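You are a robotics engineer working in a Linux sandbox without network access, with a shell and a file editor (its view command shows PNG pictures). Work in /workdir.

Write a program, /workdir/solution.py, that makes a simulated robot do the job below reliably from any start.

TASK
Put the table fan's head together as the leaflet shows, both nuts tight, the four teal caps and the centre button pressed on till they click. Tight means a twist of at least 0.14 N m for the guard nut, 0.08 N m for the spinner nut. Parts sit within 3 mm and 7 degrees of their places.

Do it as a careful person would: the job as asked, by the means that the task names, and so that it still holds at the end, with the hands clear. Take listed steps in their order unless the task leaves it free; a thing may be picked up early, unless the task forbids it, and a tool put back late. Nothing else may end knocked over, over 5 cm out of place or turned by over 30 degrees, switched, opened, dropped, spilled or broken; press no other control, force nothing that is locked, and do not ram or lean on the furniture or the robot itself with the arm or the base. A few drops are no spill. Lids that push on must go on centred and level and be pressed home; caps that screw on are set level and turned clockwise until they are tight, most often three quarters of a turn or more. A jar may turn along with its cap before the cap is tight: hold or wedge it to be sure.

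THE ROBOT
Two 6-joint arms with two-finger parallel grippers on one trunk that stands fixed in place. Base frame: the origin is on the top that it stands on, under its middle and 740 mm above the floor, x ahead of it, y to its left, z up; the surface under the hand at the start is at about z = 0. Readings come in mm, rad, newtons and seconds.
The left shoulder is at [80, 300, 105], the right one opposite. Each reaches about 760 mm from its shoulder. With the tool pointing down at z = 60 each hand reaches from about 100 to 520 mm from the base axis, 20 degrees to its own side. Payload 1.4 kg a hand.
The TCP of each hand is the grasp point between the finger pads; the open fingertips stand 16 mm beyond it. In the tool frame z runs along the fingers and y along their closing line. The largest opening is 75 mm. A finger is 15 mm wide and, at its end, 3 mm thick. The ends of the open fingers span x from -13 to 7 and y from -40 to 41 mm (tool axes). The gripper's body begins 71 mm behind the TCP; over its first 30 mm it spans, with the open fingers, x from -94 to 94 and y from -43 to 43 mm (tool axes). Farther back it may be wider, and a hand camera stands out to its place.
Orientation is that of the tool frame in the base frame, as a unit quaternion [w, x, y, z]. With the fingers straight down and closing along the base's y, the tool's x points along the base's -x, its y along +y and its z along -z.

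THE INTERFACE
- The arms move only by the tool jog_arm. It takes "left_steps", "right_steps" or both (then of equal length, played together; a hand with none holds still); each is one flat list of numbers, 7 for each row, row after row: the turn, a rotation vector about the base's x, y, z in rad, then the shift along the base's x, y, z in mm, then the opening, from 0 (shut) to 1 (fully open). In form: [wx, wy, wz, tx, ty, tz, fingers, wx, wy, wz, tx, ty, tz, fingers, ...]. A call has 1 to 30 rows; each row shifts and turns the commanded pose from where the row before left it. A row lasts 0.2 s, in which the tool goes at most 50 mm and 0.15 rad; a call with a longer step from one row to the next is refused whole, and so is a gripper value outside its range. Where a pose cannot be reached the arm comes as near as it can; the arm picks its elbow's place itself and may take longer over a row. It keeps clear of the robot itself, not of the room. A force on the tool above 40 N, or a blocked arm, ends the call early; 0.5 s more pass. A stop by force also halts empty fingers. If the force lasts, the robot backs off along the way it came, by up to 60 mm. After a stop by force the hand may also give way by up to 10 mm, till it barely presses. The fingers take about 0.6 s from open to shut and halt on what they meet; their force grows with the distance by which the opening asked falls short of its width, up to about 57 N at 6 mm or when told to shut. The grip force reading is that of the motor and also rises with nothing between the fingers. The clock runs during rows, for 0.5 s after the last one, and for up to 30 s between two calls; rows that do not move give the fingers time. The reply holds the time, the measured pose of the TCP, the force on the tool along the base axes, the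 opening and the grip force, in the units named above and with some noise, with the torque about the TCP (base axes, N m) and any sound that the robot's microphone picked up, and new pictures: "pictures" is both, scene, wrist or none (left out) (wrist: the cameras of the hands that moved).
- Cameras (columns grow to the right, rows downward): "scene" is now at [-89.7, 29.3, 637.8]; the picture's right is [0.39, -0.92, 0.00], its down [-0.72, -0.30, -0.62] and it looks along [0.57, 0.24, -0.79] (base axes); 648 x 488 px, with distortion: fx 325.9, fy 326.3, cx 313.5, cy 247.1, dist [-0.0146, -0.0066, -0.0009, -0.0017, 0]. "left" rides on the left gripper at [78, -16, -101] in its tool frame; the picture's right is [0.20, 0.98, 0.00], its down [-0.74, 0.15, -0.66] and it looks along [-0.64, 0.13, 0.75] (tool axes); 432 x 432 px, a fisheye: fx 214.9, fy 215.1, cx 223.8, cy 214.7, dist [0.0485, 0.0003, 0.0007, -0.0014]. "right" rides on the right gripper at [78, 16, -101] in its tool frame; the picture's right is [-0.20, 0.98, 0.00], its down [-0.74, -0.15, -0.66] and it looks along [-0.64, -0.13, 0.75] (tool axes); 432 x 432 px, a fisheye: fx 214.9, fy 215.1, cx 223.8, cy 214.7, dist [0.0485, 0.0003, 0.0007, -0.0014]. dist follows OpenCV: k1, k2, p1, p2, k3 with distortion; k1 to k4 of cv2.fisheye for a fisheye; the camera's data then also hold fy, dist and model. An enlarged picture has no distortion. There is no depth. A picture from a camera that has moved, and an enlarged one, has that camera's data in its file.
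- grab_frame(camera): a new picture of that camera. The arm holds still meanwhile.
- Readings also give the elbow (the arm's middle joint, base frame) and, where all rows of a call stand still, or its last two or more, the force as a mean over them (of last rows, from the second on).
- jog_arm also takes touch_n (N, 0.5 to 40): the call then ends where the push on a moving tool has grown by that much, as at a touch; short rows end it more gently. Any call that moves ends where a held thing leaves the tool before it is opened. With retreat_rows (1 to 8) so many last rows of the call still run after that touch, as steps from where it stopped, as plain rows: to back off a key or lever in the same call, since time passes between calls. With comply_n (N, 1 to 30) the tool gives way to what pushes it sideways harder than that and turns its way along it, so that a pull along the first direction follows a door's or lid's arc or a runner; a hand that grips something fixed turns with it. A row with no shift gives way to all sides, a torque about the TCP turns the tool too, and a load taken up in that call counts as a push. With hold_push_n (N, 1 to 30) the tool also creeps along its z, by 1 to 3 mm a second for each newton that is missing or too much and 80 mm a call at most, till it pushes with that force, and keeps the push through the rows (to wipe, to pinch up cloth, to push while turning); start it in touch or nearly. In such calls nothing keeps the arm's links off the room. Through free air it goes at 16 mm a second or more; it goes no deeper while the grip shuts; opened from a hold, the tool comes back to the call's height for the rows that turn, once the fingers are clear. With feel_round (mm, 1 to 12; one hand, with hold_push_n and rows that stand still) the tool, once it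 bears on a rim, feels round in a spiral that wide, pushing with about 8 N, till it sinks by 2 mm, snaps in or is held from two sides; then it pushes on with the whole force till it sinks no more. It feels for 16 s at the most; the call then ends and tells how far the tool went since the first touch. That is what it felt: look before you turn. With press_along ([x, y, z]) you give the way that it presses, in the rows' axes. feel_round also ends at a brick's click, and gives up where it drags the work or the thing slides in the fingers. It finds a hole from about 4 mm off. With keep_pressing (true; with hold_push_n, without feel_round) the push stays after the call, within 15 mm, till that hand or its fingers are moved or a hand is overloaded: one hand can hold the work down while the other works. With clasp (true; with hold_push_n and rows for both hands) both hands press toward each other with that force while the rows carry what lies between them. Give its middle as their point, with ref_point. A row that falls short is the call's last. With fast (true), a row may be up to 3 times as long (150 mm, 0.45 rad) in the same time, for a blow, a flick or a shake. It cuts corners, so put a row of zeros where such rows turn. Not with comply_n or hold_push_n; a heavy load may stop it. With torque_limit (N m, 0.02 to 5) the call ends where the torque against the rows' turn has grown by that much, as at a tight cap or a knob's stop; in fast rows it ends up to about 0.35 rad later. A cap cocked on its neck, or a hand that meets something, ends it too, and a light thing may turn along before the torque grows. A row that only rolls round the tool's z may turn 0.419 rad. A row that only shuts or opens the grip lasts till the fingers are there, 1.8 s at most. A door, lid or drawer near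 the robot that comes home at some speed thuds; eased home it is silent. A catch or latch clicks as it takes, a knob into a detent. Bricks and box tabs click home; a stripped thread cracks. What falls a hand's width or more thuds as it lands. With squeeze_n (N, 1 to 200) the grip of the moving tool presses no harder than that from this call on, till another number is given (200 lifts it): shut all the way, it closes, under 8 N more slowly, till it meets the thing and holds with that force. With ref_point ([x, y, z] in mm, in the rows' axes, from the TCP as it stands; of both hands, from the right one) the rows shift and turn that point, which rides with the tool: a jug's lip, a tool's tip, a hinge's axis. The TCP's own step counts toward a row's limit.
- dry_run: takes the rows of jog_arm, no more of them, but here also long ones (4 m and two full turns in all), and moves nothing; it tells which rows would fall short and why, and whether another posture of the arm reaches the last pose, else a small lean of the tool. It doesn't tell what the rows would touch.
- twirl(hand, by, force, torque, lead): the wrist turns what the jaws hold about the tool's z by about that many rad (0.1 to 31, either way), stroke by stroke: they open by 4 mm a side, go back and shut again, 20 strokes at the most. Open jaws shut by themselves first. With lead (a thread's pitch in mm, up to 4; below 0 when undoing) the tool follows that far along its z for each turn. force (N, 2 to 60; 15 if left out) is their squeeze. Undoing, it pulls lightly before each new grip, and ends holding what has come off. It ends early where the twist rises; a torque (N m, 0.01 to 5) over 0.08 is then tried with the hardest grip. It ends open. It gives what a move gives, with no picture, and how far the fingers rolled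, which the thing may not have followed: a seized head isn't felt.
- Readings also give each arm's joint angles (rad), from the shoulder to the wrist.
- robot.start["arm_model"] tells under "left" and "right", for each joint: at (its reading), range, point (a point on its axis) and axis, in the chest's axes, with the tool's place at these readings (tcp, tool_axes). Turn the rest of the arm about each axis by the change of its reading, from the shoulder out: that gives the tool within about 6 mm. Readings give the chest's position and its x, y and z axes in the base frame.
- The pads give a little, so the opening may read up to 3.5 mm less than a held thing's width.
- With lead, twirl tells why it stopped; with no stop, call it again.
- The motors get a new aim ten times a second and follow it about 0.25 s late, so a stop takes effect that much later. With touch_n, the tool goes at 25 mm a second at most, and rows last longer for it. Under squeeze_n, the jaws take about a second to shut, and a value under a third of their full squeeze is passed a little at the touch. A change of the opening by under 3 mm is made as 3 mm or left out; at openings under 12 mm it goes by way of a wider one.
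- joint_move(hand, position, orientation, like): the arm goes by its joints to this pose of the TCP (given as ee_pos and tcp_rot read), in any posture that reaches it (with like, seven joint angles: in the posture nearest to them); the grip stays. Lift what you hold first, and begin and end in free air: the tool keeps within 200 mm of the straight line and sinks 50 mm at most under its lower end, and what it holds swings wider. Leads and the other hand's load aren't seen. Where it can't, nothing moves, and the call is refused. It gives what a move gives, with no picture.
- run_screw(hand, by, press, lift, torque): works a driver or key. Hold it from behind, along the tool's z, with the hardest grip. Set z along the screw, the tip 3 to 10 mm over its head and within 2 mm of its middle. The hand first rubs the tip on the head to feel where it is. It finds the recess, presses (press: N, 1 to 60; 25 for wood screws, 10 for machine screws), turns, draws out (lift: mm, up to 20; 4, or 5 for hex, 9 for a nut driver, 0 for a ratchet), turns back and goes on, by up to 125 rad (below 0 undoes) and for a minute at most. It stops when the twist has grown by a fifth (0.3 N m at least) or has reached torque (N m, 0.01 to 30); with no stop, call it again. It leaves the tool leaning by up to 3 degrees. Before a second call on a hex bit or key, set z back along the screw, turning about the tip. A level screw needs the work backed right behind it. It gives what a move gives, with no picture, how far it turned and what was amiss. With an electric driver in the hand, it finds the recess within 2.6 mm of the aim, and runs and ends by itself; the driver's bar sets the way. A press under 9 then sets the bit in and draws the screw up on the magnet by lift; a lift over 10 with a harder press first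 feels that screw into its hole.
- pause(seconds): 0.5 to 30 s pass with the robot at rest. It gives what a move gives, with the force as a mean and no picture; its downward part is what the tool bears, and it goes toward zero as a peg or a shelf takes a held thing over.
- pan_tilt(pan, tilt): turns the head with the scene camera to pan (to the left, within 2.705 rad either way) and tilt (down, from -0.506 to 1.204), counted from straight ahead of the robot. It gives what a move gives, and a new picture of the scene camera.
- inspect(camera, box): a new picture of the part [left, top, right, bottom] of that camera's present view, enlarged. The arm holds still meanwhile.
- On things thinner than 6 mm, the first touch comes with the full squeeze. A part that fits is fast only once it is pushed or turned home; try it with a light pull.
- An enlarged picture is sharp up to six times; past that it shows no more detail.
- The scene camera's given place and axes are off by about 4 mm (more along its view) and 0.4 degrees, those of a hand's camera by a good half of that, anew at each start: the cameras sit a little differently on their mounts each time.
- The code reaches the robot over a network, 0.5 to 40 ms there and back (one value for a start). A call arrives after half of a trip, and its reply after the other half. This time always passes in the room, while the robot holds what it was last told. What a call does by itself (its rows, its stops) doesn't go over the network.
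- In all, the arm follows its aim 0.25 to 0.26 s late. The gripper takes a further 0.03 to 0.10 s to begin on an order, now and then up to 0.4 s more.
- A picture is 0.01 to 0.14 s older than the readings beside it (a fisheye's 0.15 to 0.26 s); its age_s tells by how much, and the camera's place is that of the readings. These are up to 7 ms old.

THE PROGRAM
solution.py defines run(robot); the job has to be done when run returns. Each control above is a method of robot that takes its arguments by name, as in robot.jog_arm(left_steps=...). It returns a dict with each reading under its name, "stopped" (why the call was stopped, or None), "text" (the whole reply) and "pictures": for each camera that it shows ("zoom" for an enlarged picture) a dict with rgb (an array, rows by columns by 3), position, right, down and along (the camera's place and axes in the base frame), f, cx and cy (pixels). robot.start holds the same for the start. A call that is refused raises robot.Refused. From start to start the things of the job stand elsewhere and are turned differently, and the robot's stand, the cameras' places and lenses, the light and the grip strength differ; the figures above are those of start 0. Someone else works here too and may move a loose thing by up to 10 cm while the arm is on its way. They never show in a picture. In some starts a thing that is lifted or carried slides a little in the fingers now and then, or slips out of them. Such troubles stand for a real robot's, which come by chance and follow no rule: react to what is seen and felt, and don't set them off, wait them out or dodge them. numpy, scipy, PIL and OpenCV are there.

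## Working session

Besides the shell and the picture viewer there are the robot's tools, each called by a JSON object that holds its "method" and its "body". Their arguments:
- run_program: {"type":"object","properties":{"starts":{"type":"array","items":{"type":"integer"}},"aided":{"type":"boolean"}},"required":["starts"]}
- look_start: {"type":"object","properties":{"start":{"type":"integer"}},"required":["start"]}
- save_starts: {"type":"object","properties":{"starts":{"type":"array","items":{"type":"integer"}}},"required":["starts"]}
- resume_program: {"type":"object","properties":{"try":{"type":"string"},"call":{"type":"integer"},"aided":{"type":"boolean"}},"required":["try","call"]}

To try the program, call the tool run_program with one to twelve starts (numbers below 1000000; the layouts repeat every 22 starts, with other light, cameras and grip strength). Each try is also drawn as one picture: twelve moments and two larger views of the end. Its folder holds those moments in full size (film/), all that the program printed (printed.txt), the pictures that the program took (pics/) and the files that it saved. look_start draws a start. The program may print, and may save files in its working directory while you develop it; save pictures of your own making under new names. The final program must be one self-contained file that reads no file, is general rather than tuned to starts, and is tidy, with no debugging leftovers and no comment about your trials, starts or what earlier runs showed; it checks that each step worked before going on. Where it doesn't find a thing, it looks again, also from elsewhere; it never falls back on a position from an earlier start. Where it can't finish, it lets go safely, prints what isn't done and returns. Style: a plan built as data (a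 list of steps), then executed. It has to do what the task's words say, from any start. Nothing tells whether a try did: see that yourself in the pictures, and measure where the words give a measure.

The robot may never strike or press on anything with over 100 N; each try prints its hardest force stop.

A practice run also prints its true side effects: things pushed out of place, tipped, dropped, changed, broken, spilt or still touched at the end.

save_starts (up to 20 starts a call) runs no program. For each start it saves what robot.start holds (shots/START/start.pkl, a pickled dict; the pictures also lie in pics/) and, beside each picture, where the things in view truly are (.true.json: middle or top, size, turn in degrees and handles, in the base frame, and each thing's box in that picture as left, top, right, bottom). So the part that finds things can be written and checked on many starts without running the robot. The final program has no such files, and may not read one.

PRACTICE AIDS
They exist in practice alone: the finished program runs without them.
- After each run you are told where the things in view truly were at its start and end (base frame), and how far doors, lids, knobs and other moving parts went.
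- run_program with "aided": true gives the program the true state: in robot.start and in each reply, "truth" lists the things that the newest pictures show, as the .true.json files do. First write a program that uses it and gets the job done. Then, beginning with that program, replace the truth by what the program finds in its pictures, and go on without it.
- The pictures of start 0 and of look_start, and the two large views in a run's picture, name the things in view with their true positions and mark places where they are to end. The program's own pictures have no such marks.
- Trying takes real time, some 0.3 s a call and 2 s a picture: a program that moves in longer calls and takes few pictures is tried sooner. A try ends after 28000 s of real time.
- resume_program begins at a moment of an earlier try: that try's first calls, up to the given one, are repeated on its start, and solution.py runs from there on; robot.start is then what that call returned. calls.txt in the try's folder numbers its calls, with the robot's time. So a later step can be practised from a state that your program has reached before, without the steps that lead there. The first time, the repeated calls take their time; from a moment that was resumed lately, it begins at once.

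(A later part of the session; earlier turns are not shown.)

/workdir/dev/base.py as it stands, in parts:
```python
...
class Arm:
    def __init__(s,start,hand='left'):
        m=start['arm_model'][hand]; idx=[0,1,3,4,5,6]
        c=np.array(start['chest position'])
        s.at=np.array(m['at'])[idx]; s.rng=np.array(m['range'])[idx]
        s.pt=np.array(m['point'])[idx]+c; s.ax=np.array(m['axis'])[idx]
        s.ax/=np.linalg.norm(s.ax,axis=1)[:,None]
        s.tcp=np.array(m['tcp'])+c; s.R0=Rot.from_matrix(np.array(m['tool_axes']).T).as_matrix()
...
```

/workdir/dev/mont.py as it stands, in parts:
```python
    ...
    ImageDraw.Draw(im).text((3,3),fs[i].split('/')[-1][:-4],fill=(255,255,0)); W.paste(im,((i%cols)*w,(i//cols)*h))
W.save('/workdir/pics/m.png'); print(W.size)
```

```bash
cd /workdir; cat > dev/a_geom.py <<'E'
"""Puts the head of a table fan together with the left arm and its hand camera.

Lengths are in mm and angles in rad; a pose is a 4 x 4 matrix.
"""
import math

import cv2
import numpy as np
from scipy.spatial.transform import Rotation

DEG = math.pi / 180
UP = np.array([0.0, 0.0, 1.0])


# ---------------------------------------------------------------- geometry

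def skew(v):
    return np.array([[0, -v[2], v[1]], [v[2], 0, -v[0]], [-v[1], v[0], 0]], float)


def turn(v):
    """Rotation matrix of a rotation vector."""
    angle = math.sqrt(v[0] ** 2 + v[1] ** 2 + v[2] ** 2)
    if angle < 1e-12:
        return np.eye(3)
    k = skew(v) / angle
    return np.eye(3) + math.sin(angle) * k + (1 - math.cos(angle)) * k @ k


def turn_of(rot):
    """Rotation vector of a rotation matrix."""
    v = np.array([rot[2, 1] - rot[1, 2], rot[0, 2] - rot[2, 0], rot[1, 0] - rot[0, 1]]) / 2
    sin, cos = np.linalg.norm(v), (rot[0, 0] + rot[1, 1] + rot[2, 2] - 1) / 2
    if cos < -0.9:
        return Rotation.from_matrix(rot[:3, :3]).as_rotvec()
    return v if sin < 1e-9 else v * math.atan2(sin, cos) / sin


def pose(place=(0, 0, 0), rot=None):
    out = np.eye(4)
    out[:3, 3] = place
    if rot is not None:
        out[:3, :3] = rot
    return out


def upright(place, yaw=0.0):
    return pose(place, turn([0, 0, yaw]))


def inverse(t):
    return pose(-t[:3, :3].T @ t[:3, 3], t[:3, :3].T)


def carry(t, points):
    return np.asarray(points, float) @ t[:3, :3].T + t[:3, 3]


def nudged(t, step):
    """The pose shifted by step[:3] and turned about its own origin by step[3:], in outer axes."""
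    return pose(t[:3, 3] + step[:3], turn(step[3:]) @ t[:3, :3])


def shifted(t, by):
    return pose(t[:3, 3] + by, t[:3, :3])


def gap(a, b):
    """The step that nudges pose b to pose a."""
    return np.r_[a[:3, 3] - b[:3, 3], turn_of(a[:3, :3] @ b[:3, :3].T)]


def yaw_of(t):
    return math.atan2(t[1, 0] - t[0, 1], t[0, 0] + t[1, 1])


def tilt_of(t):
    return math.acos(min(1.0, t[2, 2]))


def wrap(angle, period=2 * math.pi):
    return (angle + period / 2) % period - period / 2


def heading(angle):
    return np.array([math.cos(angle), math.sin(angle), 0.0])


def leaning(azimuth, lean):
    """Tool axes with a level closing line and the fingers leaning from straight down toward the azimuth."""
    return turn([0, 0, azimuth]) @ turn([0, -lean, 0]) @ np.diag([-1.0, 1.0, -1.0])

E
cat > dev/b_mesh.py <<'E'

# ---------------------------------------------------------------- shapes

class Mesh:
    """Skins of quads, each stretched over a stack of rings that run anticlockwise."""

    def __init__(self, *stacks):
        points, quads, edges, count, faces = [], [], [], 0, 0
        for rings in stacks:
            rings = np.asarray(rings, float)
            m, n = rings.shape[:2]
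            at = count + np.arange(m * n).reshape(m, n)
            face = faces + np.arange((m - 1) * n).reshape(m - 1, n)
            after, before = np.roll(at, -1, 1), np.roll(face, 1, 1)
            quads.append(np.stack([at[:-1], after[:-1], after[1:], at[1:]], -1).reshape(-1, 4))
            edges.append(np.stack([at[:-1], at[1:], before, face], -1).reshape(-1, 4))
            edges.append(np.stack([at[1:-1], after[1:-1], face[:-1], face[1:]], -1).reshape(-1, 4))
            if np.allclose(rings[0], rings[-1]):
                edges.append(np.stack([at[0], after[0], face[-1], face[0]], -1))
            points.append(rings.reshape(-1, 3))
            count, faces = count + m * n, faces + face.size
        self.points, self.quads, self.edges = np.vstack(points), np.vstack(quads), np.vstack(edges)
        corner = self.points[self.quads]
        normal = np.cross(corner[:, 2] - corner[:, 0], corner[:, 3] - corner[:, 1])
        self.normals = normal / np.maximum(np.linalg.norm(normal, axis=1, keepdims=True), 1e-9)
        self.sharp = (self.normals[self.edges[:, 2]] * self.normals[self.edges[:, 3]]).sum(1) < 0.85

    def facing(self, eye):
        return ((eye - self.points[self.quads[:, 0]]) * self.normals).sum(1) > 1e-6

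    def contour(self, eye, spacing):
        """Samples on the outlines and creases that face the eye: both ends, the share between, outline or not."""
        front = self.facing(eye)
        a, b = front[self.edges[:, 2]], front[self.edges[:, 3]]
        drawn = (a != b) | (a & self.sharp)
        ends, outline = self.edges[drawn, :2], (a != b)[drawn]
        ray = self.points[ends] - eye
        ray /= np.linalg.norm(ray, axis=2, keepdims=True)
        run = np.r_[0, np.cumsum(np.linalg.norm(ray[:, 1] - ray[:, 0], axis=1))]
        marks = np.arange(spacing / 2, run[-1], spacing)
        k = np.searchsorted(run, marks) - 1
        return ends[k], 0.1 + 0.8 * (marks - run[k]) / (run[k + 1] - run[k]), outline[k]

    def hides(self, eye, points, slack=0.4):
        """Which of the points lie behind this mesh."""
        front = self.facing(eye)
        corner, normal = self.points[self.quads[front]] - eye, self.normals[front]
        ray = (points - eye).astype(np.float32)
        inside = np.ones((len(ray), len(corner)), bool)
        for k in range(4):
            inside &= ray @ np.cross(corner[:, k], corner[:, k - 1]).T.astype(np.float32) >= 0
        i, j = np.nonzero(inside)
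        share = (corner[j, 0] * normal[j]).sum(1) / np.minimum((ray[i] * normal[j]).sum(1), -1e-9)
        hidden = np.zeros(len(ray), bool)
        hidden[i[(1 - share) * np.linalg.norm(ray[i], axis=1) > slack]] = True
        return hidden


def lathe(profile, sides=24, at=(0, 0), phase=0.0):
    """Rings of a round body; the profile (radius, height) runs from the foot outward and up."""
    angle = phase + np.arange(sides) * 2 * math.pi / sides
    return [np.c_[at[0] + r * np.cos(angle), at[1] + r * np.sin(angle), np.full(sides, z)] for r, z in profile]


def square(profile, corner=0.0, steps=1):
    """Rings of a square body with the profile (half width, height) and rounded corners."""
    rings, widest = [], max(half for half, _ in profile)
    for half, z in profile:
        radius = max(0.0, corner - (widest - half))
        angle = np.array([(k + (j / (steps - 1) if steps > 1 else 0.5)) * math.pi / 2
                          for k in range(4) for j in range(steps)])
        sign = np.repeat([[1, 1], [-1, 1], [-1, -1], [1, -1]], steps, 0)
        rings.append(np.c_[sign * (half - radius) + radius * np.c_[np.cos(angle), np.sin(angle)], np.full(len(angle), z)])
    return rings


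def prism(outline, low, high):
    outline = np.asarray(outline, float)
    middle = np.tile(outline.mean(0), (len(outline), 1))
    return [np.c_[ring, np.full(len(ring), z)] for ring, z in ((middle, low), (outline, low), (outline, high), (middle, high))]

E
cat > dev/c_view.py <<'E'

# ---------------------------------------------------------------- pictures

class View:
    """A picture with its lens and the camera's pose."""

    def __init__(self, picture, camera):
        self.rgb, self.camera = np.asarray(picture["rgb"]), camera
        self.focal = np.array([picture["f"], picture.get("fy", picture["f"])], float)
        self.middle = np.array([picture["cx"], picture["cy"]], float)
        self.fisheye = list(picture["dist"]) if picture.get("model") == "fisheye" else None
        self.size = np.array(self.rgb.shape[1::-1])
        self._slopes = None

    @property
    def eye(self):
        return self.camera[:3, 3]

    def pixels(self, points):
        local = (np.asarray(points, float) - self.eye) @ self.camera[:3, :3]
        flat, depth = local[..., :2], local[..., 2:]
        if self.fisheye is None:
            return self.middle + self.focal * flat / np.maximum(depth, 1e-3)
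        off = np.maximum(np.linalg.norm(flat, axis=-1, keepdims=True), 1e-9)
        return self.middle + self.focal * flat / off * self._bent(np.minimum(np.arctan2(off, depth), 1.6))

    def _bent(self, angle):
        return angle * (1 + sum(k * angle ** (2 * i + 2) for i, k in enumerate(self.fisheye)))

    def rays(self, pixels):
        flat = (np.asarray(pixels, float) - self.middle) / self.focal
        off = np.maximum(np.linalg.norm(flat, axis=-1, keepdims=True), 1e-9)
        table = np.linspace(0, 1.6, 400)
        angle = np.arctan(off) if self.fisheye is None else np.interp(off, self._bent(table), table)
        return np.concatenate([flat / off * np.sin(angle), np.cos(angle)], -1) @ self.camera[:3, :3].T

    def on_level(self, pixels, z):
        ray = self.rays(pixels)
        return self.eye + ray * (z - self.eye[2]) / np.minimum(ray[..., 2:], -1e-3)

    def shows(self, pixels, border=3):
        inside = ((pixels >= border) & (pixels <= self.size - 1 - border)).all(-1)
        if self.fisheye is not None:
            inside &= np.linalg.norm(pixels - self.middle, axis=-1) < 1.08 * self.focal[0]
        return inside

    def scale(self, point):
        """Pixels per mm at the point."""
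        ray = point - self.eye
        a = np.cross(ray, self.camera[:3, 1])
        b = np.cross(ray, a)
        u = self.pixels([point, point + a / np.linalg.norm(a), point + b / np.linalg.norm(b)])
        return math.sqrt(abs(np.linalg.det(u[1:] - u[0])))

    @property
    def slopes(self):
        """Slopes of the colours along the columns and the rows, with dark ones lifted."""
        if self._slopes is None:
            level = np.sqrt(self.rgb.astype(np.float32) + 6)
            level = cv2.GaussianBlur(level * (10 / np.percentile(level, 60)), (0, 0), 0.9)
            self._slopes = [cv2.Sobel(level, cv2.CV_32F, *order, ksize=3) / 8 for order in ((1, 0), (0, 1))]
        return self._slopes


def sample(image, pixels):
    pixels = np.asarray(pixels, np.float32)
    return cv2.remap(image, pixels[..., 0], pixels[..., 1], cv2.INTER_LINEAR)


class Contour:
    """The visible edges of a posed mesh in a view, as samples with their normals in the picture."""

    def __init__(self, view, mesh, at, screens=(), pitch=5.0):
        eye = carry(inverse(at), view.eye)
        middle = mesh.points.mean(0)
        spacing = pitch / view.scale(carry(at, middle)) / np.linalg.norm(middle - eye)
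        ends, share, outline = mesh.contour(eye, spacing)
        a, b = mesh.points[ends[:, 0]], mesh.points[ends[:, 1]]
        local = a + (b - a) * share[:, None]
        world = carry(at, local)
        pixels = view.pixels(world)
        keep = view.shows(pixels)
        keep[keep] = ~mesh.hides(eye, local[keep])
        for other, there in screens:
            back = inverse(there)
            keep[keep] = ~other.hides(carry(back, view.eye), carry(back, world[keep]), -1.0)
        along = view.pixels(carry(at, local + (b - a) * 0.01)) - pixels
        along /= np.maximum(np.linalg.norm(along, axis=1, keepdims=True), 1e-12)
        self.ends, self.share, self.outline, self.local = ends[keep], share[keep], outline[keep], local[keep]
        self.pixels, self.normals = pixels[keep], (along @ [[0, 1], [-1, 0]])[keep]

    def __len__(self):
        return len(self.pixels)


def edge_strength(across, along):
    """How clear an edge is, 0 to 1, from the squared slopes across and along it."""
    power = np.maximum(across - 2.5 * along, 0)
    return power / (power + 0.06)


def nearest_edges(view, contour, reach):
    """For each sample the offset along its normal to the likeliest edge, and how clear that is."""
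    offsets = np.arange(-reach - 0.5, reach + 0.6, 0.5)
    n = contour.normals[:, None]
    spots = contour.pixels[:, None] + n * offsets[:, None]
    gx, gy = (sample(slope, spots) for slope in view.slopes)
    across = ((gx * n[..., :1] + gy * n[..., 1:]) ** 2).sum(-1)
    along = ((gy * n[..., :1] - gx * n[..., 1:]) ** 2).sum(-1)
    peak = (across[:, 1:-1] >= across[:, :-2]) & (across[:, 1:-1] > across[:, 2:])
    clear = edge_strength(across, along)[:, 1:-1] * peak
    best = np.argmax(clear * np.exp(-(offsets[1:-1] / reach) ** 2), 1)
    row = np.arange(len(best))
    before, top, after = (np.sqrt(across[row, best + k]) for k in range(3))
    fine = np.clip(0.5 * (before - after) / np.minimum(before - 2 * top + after, -1e-9), -0.5, 0.5)
    return offsets[best + 1] + 0.5 * fine, clear[row, best]


def best_shift(view, contour, reach, cache):
    """The shift of the contour in the picture, within reach, that lays it on the most edges, and its score."""
    step = max(1, int(round(reach / 14)))
    span = int(reach // step)
    if step not in cache:
        gx, gy = view.slopes
        xx, xy, yy = (gx * gx).sum(-1), (gx * gy).sum(-1), (gy * gy).sum(-1)
        maps = []
        for angle in np.arange(12) * math.pi / 12:
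            c, s = math.cos(angle), math.sin(angle)
            across = c * c * xx + 2 * c * s * xy + s * s * yy
            clear = cv2.dilate(edge_strength(across, xx + yy - across), np.ones((step | 1, step | 1), np.uint8))
            maps.append(np.pad(cv2.GaussianBlur(clear, (0, 0), 0.6 * step), reach + 2))
        cache[step] = maps
    kinds = np.rint(np.arctan2(contour.normals[:, 1], contour.normals[:, 0]) * 12 / math.pi).astype(int) % 12
    corners = np.rint(contour.pixels).astype(int) + reach + 2 - span * step
    wide = 2 * span * step + 1
    score = np.zeros((2 * span + 1,) * 2, np.float32)
    for kind, (x, y) in zip(kinds, corners):
        score += cache[step][kind][y:y + wide:step, x:x + wide:step]
    y, x = np.unravel_index(np.argmax(score), score.shape)
    return np.array([x - span, y - span]) * step, score[y, x] / (len(contour) + 10)


class Fit:
    """A pose found in pictures: its information matrix and the share of the contour that lies on edges."""

    def __init__(self, at, information, quality, count):
        self.at, self.information, self.quality, self.count = at, information, quality, count


def refine(views, mesh, at, prior, sigma, screens=(), reaches=(6, 4, 2.5, 2)):
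    """Lays the mesh on the edges of the views; sigma says how far the pose may lie from the prior one."""
    stiff = np.diag(1 / np.asarray(sigma, float) ** 2)
    information, quality, count = np.zeros((6, 6)), 0.0, 0
    for reach in reaches:
        found = []
        for view in views:
            contour = Contour(view, mesh, at, screens)
            if len(contour) > 3:
                offset, clear = nearest_edges(view, contour, reach)
                found.append((view, contour, (contour.pixels * contour.normals).sum(1) + offset, clear))
        if not found:
            break
        clear = np.concatenate([f[3] for f in found])

        def misses(t):
            return np.concatenate([(v.pixels(carry(t, c.local)) * c.normals).sum(1) - aim for v, c, aim, _ in found])

        miss = misses(at)
        tiny = np.diag([1e-2] * 3 + [1e-4] * 3)
        slope = np.stack([(misses(nudged(at, d)) - miss) / d.max() for d in tiny], 1)
        for width in (1.0, 0.7, 0.5, 0.4):
            weight = clear / (1 + (miss / (width * reach)) ** 2) ** 2
            information = slope.T @ (slope * weight[:, None]) / 4
            step = np.linalg.solve(information + stiff, stiff @ gap(prior, at) - slope.T @ (weight * miss) / 4)
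            at = nudged(at, step)
            miss = misses(at)
        quality, count = float(np.mean((clear > 0.25) & (np.abs(miss) < 1.2))), len(miss)
    return Fit(at, information, quality, count)


def locate(view, mesh, guesses, reach, sigma, screens=(), level=None, keep=2):
    """Finds the mesh within reach (mm) of one of the guessed poses; with level, it keeps the guess's height."""
    starts, cache = [], {}
    middle = mesh.points.mean(0)
    span = int(np.clip(reach * view.scale(carry(guesses[0], middle)), 3, 110))
    for guess in guesses:
        contour = Contour(view, mesh, guess, screens, 7.0)
        if len(contour) < 8:
            continue
        shift, score = best_shift(view, contour, span, cache)
        point = carry(guess, contour.local.mean(0))
        pixel = view.pixels(point) + shift
        moved = view.on_level(pixel, point[2]) if level else view.eye + view.rays(pixel) * np.linalg.norm(point - view.eye)
        starts.append((score, shifted(guess, moved - point), guess))
    starts.sort(key=lambda start: -start[0])
    fits = [refine([view], mesh, at, guess, sigma, screens, (max(6, span / 8), 5, 3, 2.5, 2)) for _, at, guess in starts[:keep]]
    return max(fits, key=lambda fit: fit.quality, default=Fit(guesses[0], np.zeros((6, 6)), 0.0, 0))

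E
cat > dev/tools.py <<'E'
import sys,json,glob,pickle,os
def _load(*names):
    for n in names: exec(compile(open(f'/workdir/dev/{n}.py').read(),n+'.py','exec'),globals())
_load('a_geom','b_mesh','c_view')
np.set_printoptions(precision=2,suppress=True,linewidth=170)
def load_view(path):
    c=json.load(open(path[:-4]+'.json')); c['rgb']=cv2.imread(path)[...,::-1].copy()
    R=Rotation.from_matrix(np.array([c['right'],c['down'],c['along']]).T).as_matrix()
    v=View(c,pose(c['position'],R)); v.name=os.path.basename(path)[:-4]; return v
def draw(view,items,k=2,screens=(),gain=1.3):
    im=cv2.resize(np.clip(view.rgb[...,::-1]*gain,0,255).astype(np.uint8),None,fx=k,fy=k,interpolation=cv2.INTER_CUBIC)
    for (mesh,at),col in zip(items,[(0,0,255),(0,255,255),(255,0,255),(255,255,0)]*9):
        c=Contour(view,mesh,at,screens,4.0)
        for u in (c.pixels+0.5)*k-0.5: cv2.circle(im,tuple(np.rint(u*16).astype(int)),14,col,-1,cv2.LINE_AA,4)
    cv2.putText(im,getattr(view,'name',''),(4,16),0,0.55,(255,255,0),1)
    return im
def sheet(ims,cols,path='/workdir/pics/m.png'):
    h=max(i.shape[0] for i in ims); w=max(i.shape[1] for i in ims)
    W=np.zeros((h*((len(ims)+cols-1)//cols),w*cols,3),np.uint8)
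    for i,im in enumerate(ims): W[(i//cols)*h:(i//cols)*h+im.shape[0],(i%cols)*w:(i%cols)*w+im.shape[1]]=im
    cv2.imwrite(path,W)
def dimfit(views,ats,build,P,free,reaches=(8,6,4,3,2,2),sig=None):
    """joint fit of per-view poses and shape parameters"""
    P=dict(P); ats=list(ats); P0=dict(P); nf=len(free)
    for reach in reaches:
        mesh=build(P); F=[]
        for v,at in zip(views,ats):
            c=Contour(v,mesh,at,(),3.0); off,cl=nearest_edges(v,c,reach); F.append((c,(c.pixels*c.normals).sum(1)+off,cl))
        def miss(mesh,ats):
            out=[]
            for v,at,(c,aim,cl) in zip(views,ats,F):
                a,b=mesh.points[c.ends[:,0]],mesh.points[c.ends[:,1]]
                out.append((v.pixels(carry(at,a+(b-a)*c.share[:,None]))*c.normals).sum(1)-aim)
            return np.concatenate(out)
        cl=np.concatenate([f[2] for f in F]); m=miss(mesh,ats); J=[]
        for k in free:
            Q=dict(P);Q[k]+=1e-2; J.append((miss(build(Q),ats)-m)/1e-2)
        for i in range(len(ats)):
            for d in np.diag([1e-2]*3+[1e-4]*3):
                A=list(ats);A[i]=nudged(A[i],d); J.append((miss(mesh,A)-m)/d.max())
        J=np.stack(J,1); x=np.zeros(J.shape[1]); S=np.r_[np.full(nf,1.0),np.tile(sig if sig is not None else [.01]*3+[100]*3,len(ats))]
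        for wd in (1,.7,.5,.4):
            r=m+J@x; w=cl/(1+(r/(wd*reach))**2)**2; H=J.T@(J*w[:,None])+np.diag(S); x-=np.linalg.solve(H,J.T@(w*r)+S*x)
        for k,d in zip(free,x): P[k]+=d
        ats=[nudged(a,x[nf+6*i:nf+6*i+6]) for i,a in enumerate(ats)]
    r=m+J@x; sd=np.sqrt(np.diag(np.linalg.inv(H)))
    print('q',np.mean((cl>.25)&(abs(r)<1.2)).round(2),{k:f'{P[k]:.2f}±{s:.2f}' for k,s in zip(free,sd)})
    return P,ats
E
cat > dev/f1.py <<'E'
import sys; sys.path.insert(0,'/workdir/dev')
from tools import *
import time
D='/workdir/runs/007_start18/pics/'
def housing(P):
    return Mesh(square([(0,0),(32,0),(32,P['h']-P['ch']),(32-P['cw'],P['h']),(0,P['h'])],P['cr'],4),
      square([(P['b'],P['h']),(P['b'],P['bh']),(0,P['bh'])]),
      lathe([(P['c'],P['bh']),(P['c'],P['cz']-1),(P['c']-.7,P['cz']),(0,P['cz'])]),
      lathe([(P['s'],P['cz']),(P['s'],114),(P['s']-1,115),(0,115)],16),
      square([(P['ho'],0),(P['ho'],30),(P['hi'],30),(P['hi'],0)]))
P=dict(h=62,ch=3,cw=3,cr=12,b=11.5,bh=65,c=10,cz=77,s=3,ho=44.5,hi=32.5)
vs=[load_view(D+f'{n:03d}_zoom.png') for n in (7,8,13,17)]
m=housing(P); ats=[]
for v in vs:
    t=time.time(); f=locate(v,m,[upright([510,100,11])],20,[15,15,15,.1,.1,.1]); print(f.quality,gap(f.at,upright([510,100,11]))*[1,1,1,57.3,57.3,57.3],time.time()-t); ats.append(f.at)
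P,ats=dimfit(vs,ats,housing,P,list(P))
for a in ats: print(gap(a,upright([510,100,11]))*[1,1,1,57.3,57.3,57.3])
sheet([draw(v,[(housing(P),a)],1.8) for v,a in zip(vs,ats)],2)
E
python3 dev/f1.py
```

```text
0.5905511811023622 [11.   -3.19  6.07 -0.22 -2.78 -1.08] 0.14950847625732422
0.6820512820512821 [10.64 -3.22  6.28 -0.33 -2.7  -1.15] 0.045295000076293945
0.6337579617834395 [ 6.39 -2.45  6.73 -0.05 -1.65 -0.76] 0.06856012344360352
0.5258899676375405 [11.44 -2.36  7.3   0.26 -2.5  -0.34] 0.06564688682556152
q 0.78 {'h': '61.96±0.04', 'ch': '3.00±0.04', 'cw': '2.55±0.02', 'cr': '11.67±0.07', 'b': '11.35±0.04', 'bh': '64.92±0.08', 'c': '10.77±0.03', 'cz': '76.95±0.06', 's': '2.95±0.02', 'ho': '44.46±0.02', 'hi': '33.43±0.02'}
[10.68 -3.15  5.88 -0.16 -2.44 -1.06]
[10.46 -3.08  5.99 -0.16 -2.39 -1.06]
[ 6.9  -2.28  6.33  0.01 -1.8  -0.93]
[12.55 -4.38  5.82 -0.45 -2.86 -1.03]
```

View /workdir/pics/m.png

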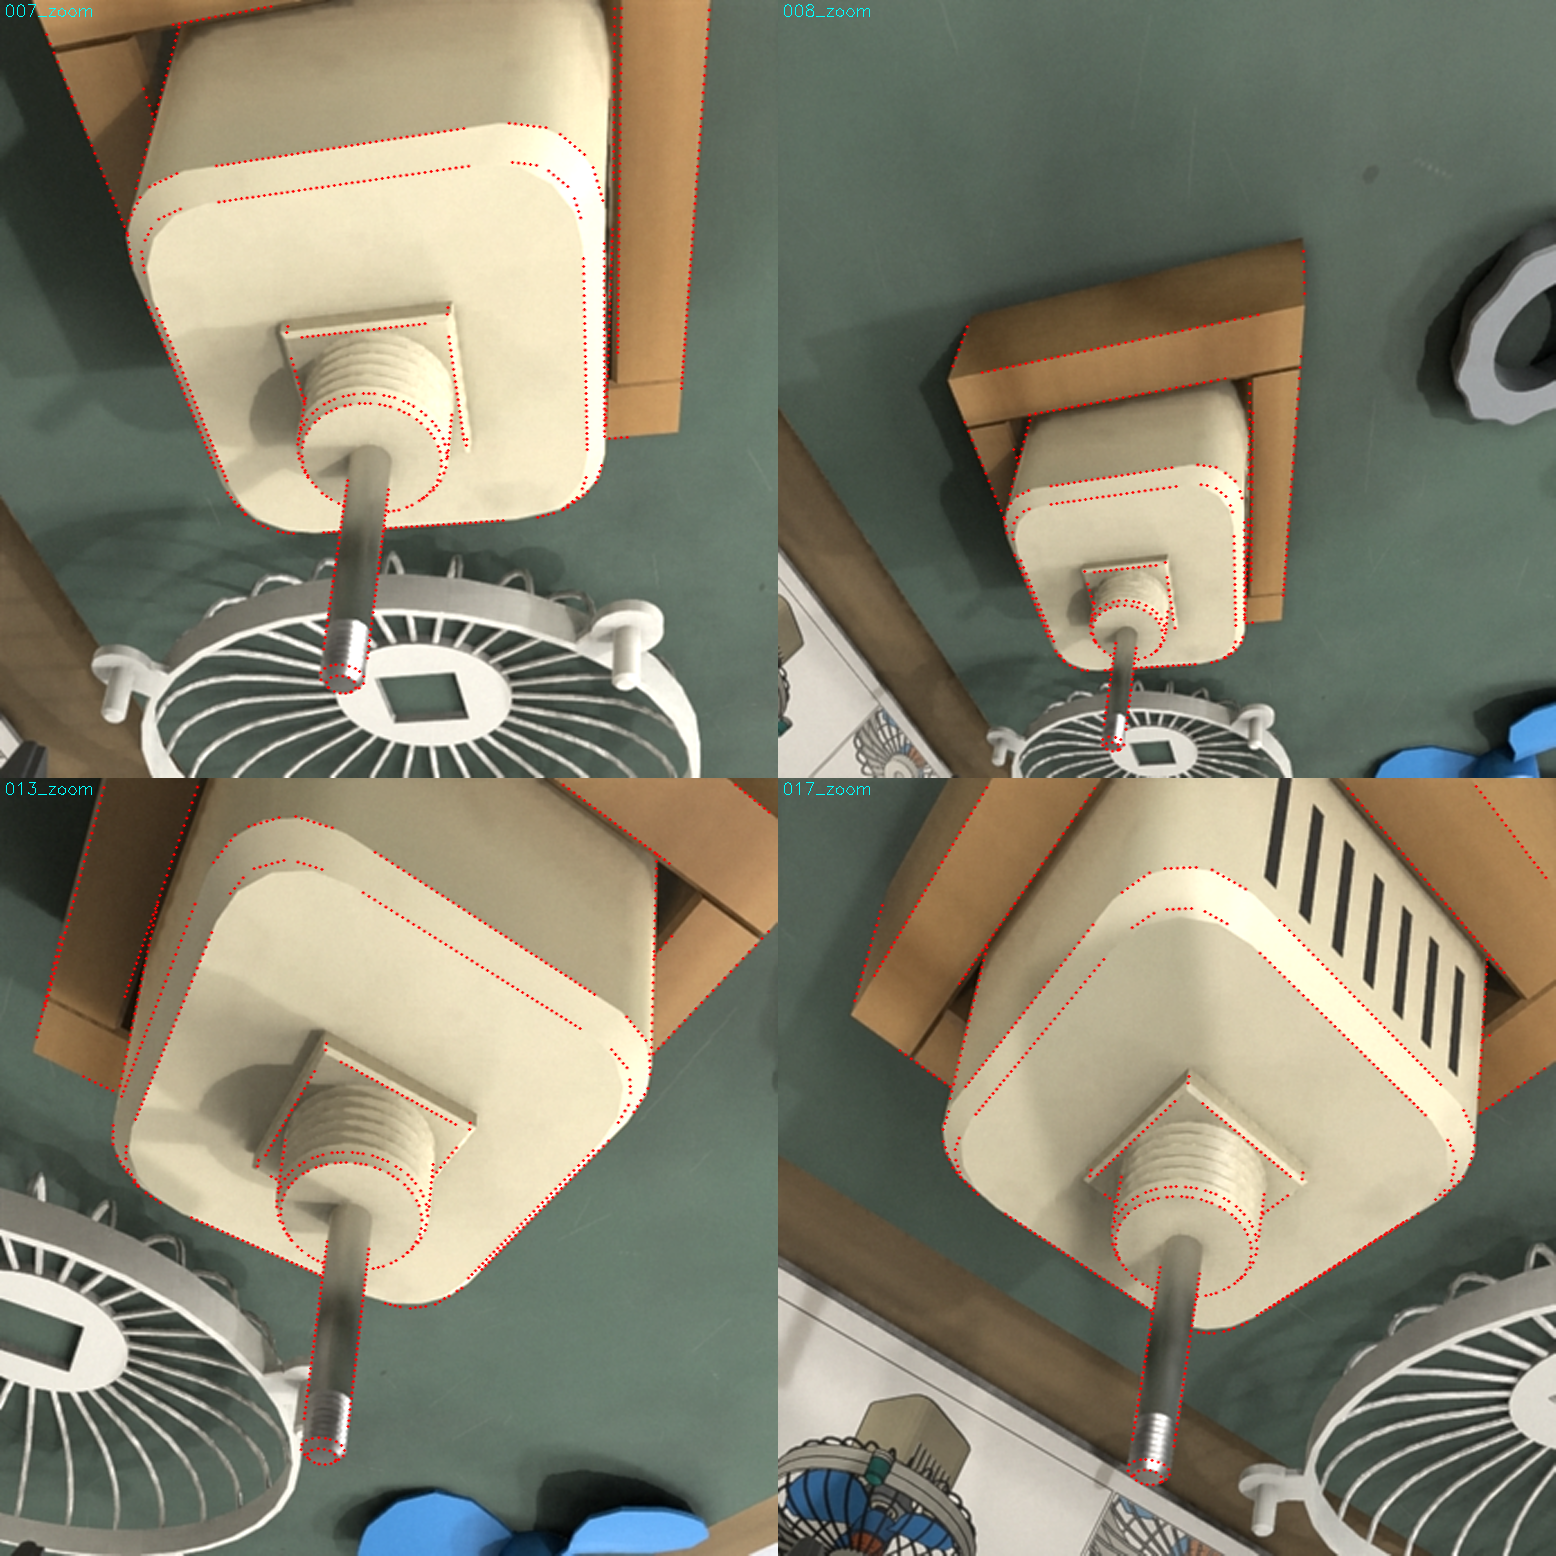

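```bash
cd /workdir; sed -i 's/return ends\[k\], 0.1 + 0.8 \* (marks - run\[k\]) \/ (run\[k + 1\] - run\[k\]), outline\[k\]/return ends[k], (marks - run[k]) \/ (run[k + 1] - run[k]), outline[k]/' dev/b_mesh.py
cat > dev/f2.py <<'E'
import sys; sys.path.insert(0,'/workdir/dev')
from tools import *
D='/workdir/runs/007_start18/pics/'; S='/workdir/runs/003_start0/pics/'; S6='/workdir/runs/006_start18/pics/'
def housing(P):
    top=square([(32-P['cw'],P['h']),(0,P['h'])],P['cr2'],4)
    return Mesh(square([(0,0),(32,0),(32,P['h']-P['ch'])],P['cr'],4)+top,
      square([(P['b'],P['h']),(P['b'],P['bh']),(0,P['bh'])]),
      lathe([(P['c'],P['bh']),(P['c'],P['cz']),(0,P['cz'])]),
      lathe([(P['s'],P['cz']),(P['s'],114),(P['s']-1,115),(0,115)],16),
      square([(P['ho'],0),(P['ho'],30),(P['hi'],30),(P['hi'],0)]))
P=dict(h=62,ch=3,cw=3,cr=12,cr2=10,b=12,bh=64.6,c=10.5,cz=77,s=3,ho=44.5,hi=32.5)
vs=[load_view(D+f'{n:03d}_zoom.png') for n in (7,8,13,17)]+[load_view(S+'002_zoom.png')]
m=housing(P); ats=[locate(v,m,[upright([510,100,11])],20,[15,15,15,.1,.1,.1]).at for v in vs]
P,ats=dimfit(vs,ats,housing,P,list(P),(4,3,2,2,2))
# polar unwrap of the guards
def polar(v,c,z,r0,r1):
    a=np.arange(1440)*np.pi/720; r=np.arange(r0,r1,0.25)
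    pts=np.stack([c[0]+r[:,None]*np.cos(a),c[1]+r[:,None]*np.sin(a),np.full((len(r),1440),z)],-1)
    return sample(v.rgb[...,::-1].copy(),v.pixels(pts))
def lug(P,k,z0,z1):
    a=np.radians(np.arange(-135,136,22.5)); o=np.c_[P['pr']+P['lr']*np.cos(a),P['lr']*np.sin(a)]
    return o
def rear(P,n=28,ph=0):
    st=[lathe([(P['ri'],P['rz0']),(P['ro'],P['rz0']),(P['ro'],P['rz1']),(P['ri'],P['rz1']),(P['ri'],P['rz0'])],n,phase=ph)]
    a=np.arange(24)*np.pi/12; sq=np.c_[np.cos(a),np.sin(a)]; sq=P['sq']*sq/np.abs(sq).max(1,keepdims=True)
    o=lathe([(P['hr'],0),(P['hr'],P['hz'])])
    st.append([np.c_[sq,np.zeros(24)],o[0],o[1],np.c_[sq,np.full(24,P['hz'])],np.c_[sq,np.zeros(24)]])
    for k in range(4):
        at=P['pr']*heading(np.pi/4+k*np.pi/2)[:2]
        st.append(lathe([(0,P['lz0']),(P['lr'],P['lz0']),(P['lr'],P['lz1']),(P['p'],P['lz1']),(P['p'],48-P['pc']),(P['p']-P['pc'],48),(0,48)],16,at))
    return Mesh(*st)
R=dict(ri=79.5,ro=82,rz0=24,rz1=34.5,sq=12.3,hr=27,hz=3,pr=91,lz0=31.5,lz1=34.5,lr=8,p=3,pc=1)
vs=[load_view(D+'022_zoom.png'),load_view(D+'023_zoom.png'),load_view(S+'003_zoom.png'),load_view(S6+'034_zoom.png'),load_view(D+'007_zoom.png')]
g=[upright([676,76,11],3*DEG)]*2+[upright([775,83,11])]+[upright([676,76,11],3*DEG)]*2
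fs=[locate(v,rear(R),[a],20,[15,15,15,.1,.1,.1]) for v,a in zip(vs,g)]
for f,a in zip(fs,g): print(f.quality,gap(f.at,a)*[1,1,1,57.3,57.3,57.3])
ats=[f.at for f in fs]
for n,ph in ((24,0),(28,0),(28,np.pi/28),(32,0),(36,0),(40,0),(48,0)):
    print(n,ph,end=' '); R2,a2=dimfit(vs[:4],ats[:4],lambda P:rear(P,n,ph),R,list(R),(6,4,3,2,2))
R2,a2=dimfit(vs,ats,lambda P:rear(P,32,0),R,list(R))
sheet([draw(v,[(rear(R2,32),a)],1.5,gain=1.1) for v,a in zip(vs[:4],a2)],2)
E
python3 dev/f2.py
```

```text
q 0.8 {'h': '61.96±0.04', 'ch': '3.03±0.03', 'cw': '2.53±0.02', 'cr': '11.73±0.07', 'cr2': '11.50±0.10', 'b': '12.12±0.04', 'bh': '64.38±0.06', 'c': '10.00±0.03', 'cz': '76.86±0.06', 's': '2.95±0.02', 'ho': '44.46±0.02', 'hi': '32.17±0.03'}
0.24379562043795622 [ 5.23  0.63  6.17 -0.99  1.03 -0.12]
0.1821561338289963 [ -6.07 -20.82  -3.59  -1.78  -0.05   6.45]
0.6863543788187373 [ 4.77 -6.34 -6.48 -0.25 -0.06  0.14]
0.7081413210445469 [ 4.18 -5.01 -0.76 -0.15 -0.43  0.18]
0.6252873563218391 [12.13 -6.69 11.25 -0.15 -2.54 -0.88]
24 0 q 0.58 {'ri': '79.47±0.19', 'ro': '81.78±0.19', 'rz0': '23.90±0.08', 'rz1': '33.91±0.07', 'sq': '12.32±0.04', 'hr': '27.33±0.08', 'hz': '2.96±0.08', 'pr': '91.41±0.22', 'lz0': '30.83±0.11', 'lz1': '33.92±0.08', 'lr': '8.18±0.05', 'p': '3.05±0.04', 'pc': '0.96±0.09'}
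28 0 q 0.58 {'ri': '79.27±0.19', 'ro': '81.55±0.19', 'rz0': '23.86±0.07', 'rz1': '33.88±0.07', 'sq': '12.32±0.04', 'hr': '27.30±0.08', 'hz': '2.96±0.08', 'pr': '91.33±0.21', 'lz0': '30.81±0.11', 'lz1': '33.89±0.08', 'lr': '8.17±0.05', 'p': '3.06±0.04', 'pc': '1.00±0.09'}
28 0.1121997376282069 q 0.58 {'ri': '80.91±0.19', 'ro': '83.22±0.19', 'rz0': '24.40±0.07', 'rz1': '34.61±0.07', 'sq': '12.55±0.04', 'hr': '27.86±0.08', 'hz': '3.05±0.08', 'pr': '93.20±0.21', 'lz0': '31.50±0.11', 'lz1': '34.62±0.08', 'lr': '8.35±0.05', 'p': '3.12±0.04', 'pc': '-0.01±0.08'}
32 0 q 0.59 {'ri': '79.18±0.18', 'ro': '81.45±0.19', 'rz0': '23.85±0.07', 'rz1': '33.88±0.07', 'sq': '12.29±0.04', 'hr': '27.31±0.08', 'hz': '2.95±0.08', 'pr': '91.33±0.21', 'lz0': '30.82±0.11', 'lz1': '33.89±0.08', 'lr': '8.17±0.05', 'p': '3.05±0.04', 'pc': '1.02±0.09'}
36 0 q 0.58 {'ri': '80.68±0.18', 'ro': '82.98±0.19', 'rz0': '24.34±0.07', 'rz1': '34.56±0.06', 'sq': '12.55±0.04', 'hr': '27.83±0.08', 'hz': '3.03±0.08', 'pr': '93.11±0.21', 'lz0': '31.42±0.11', 'lz1': '34.58±0.08', 'lr': '8.32±0.05', 'p': '3.13±0.04', 'pc': '-0.05±0.08'}
40 0 q 0.58 {'ri': '79.09±0.18', 'ro': '81.35±0.19', 'rz0': '23.88±0.07', 'rz1': '33.91±0.07', 'sq': '12.31±0.04', 'hr': '27.30±0.08', 'hz': '2.98±0.08', 'pr': '91.31±0.21', 'lz0': '30.84±0.11', 'lz1': '33.90±0.08', 'lr': '8.19±0.05', 'p': '3.04±0.04', 'pc': '1.00±0.09'}
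48 0 q 0.58 {'ri': '79.11±0.18', 'ro': '81.38±0.19', 'rz0': '23.86±0.07', 'rz1': '33.89±0.07', 'sq': '12.30±0.04', 'hr': '27.34±0.08', 'hz': '2.94±0.08', 'pr': '91.40±0.21', 'lz0': '30.84±0.11', 'lz1': '33.90±0.08', 'lr': '8.19±0.05', 'p': '3.04±0.04', 'pc': '1.00±0.09'}
q 0.62 {'ri': '84.36±0.17', 'ro': '86.78±0.17', 'rz0': '22.27±0.06', 'rz1': '32.95±0.06', 'sq': '13.04±0.05', 'hr': '29.12±0.06', 'hz': '-0.01±0.05', 'pr': '97.29±0.19', 'lz0': '29.71±0.10', 'lz1': '32.96±0.07', 'lr': '8.72±0.05', 'p': '3.26±0.04', 'pc': '1.09±0.09'}
```

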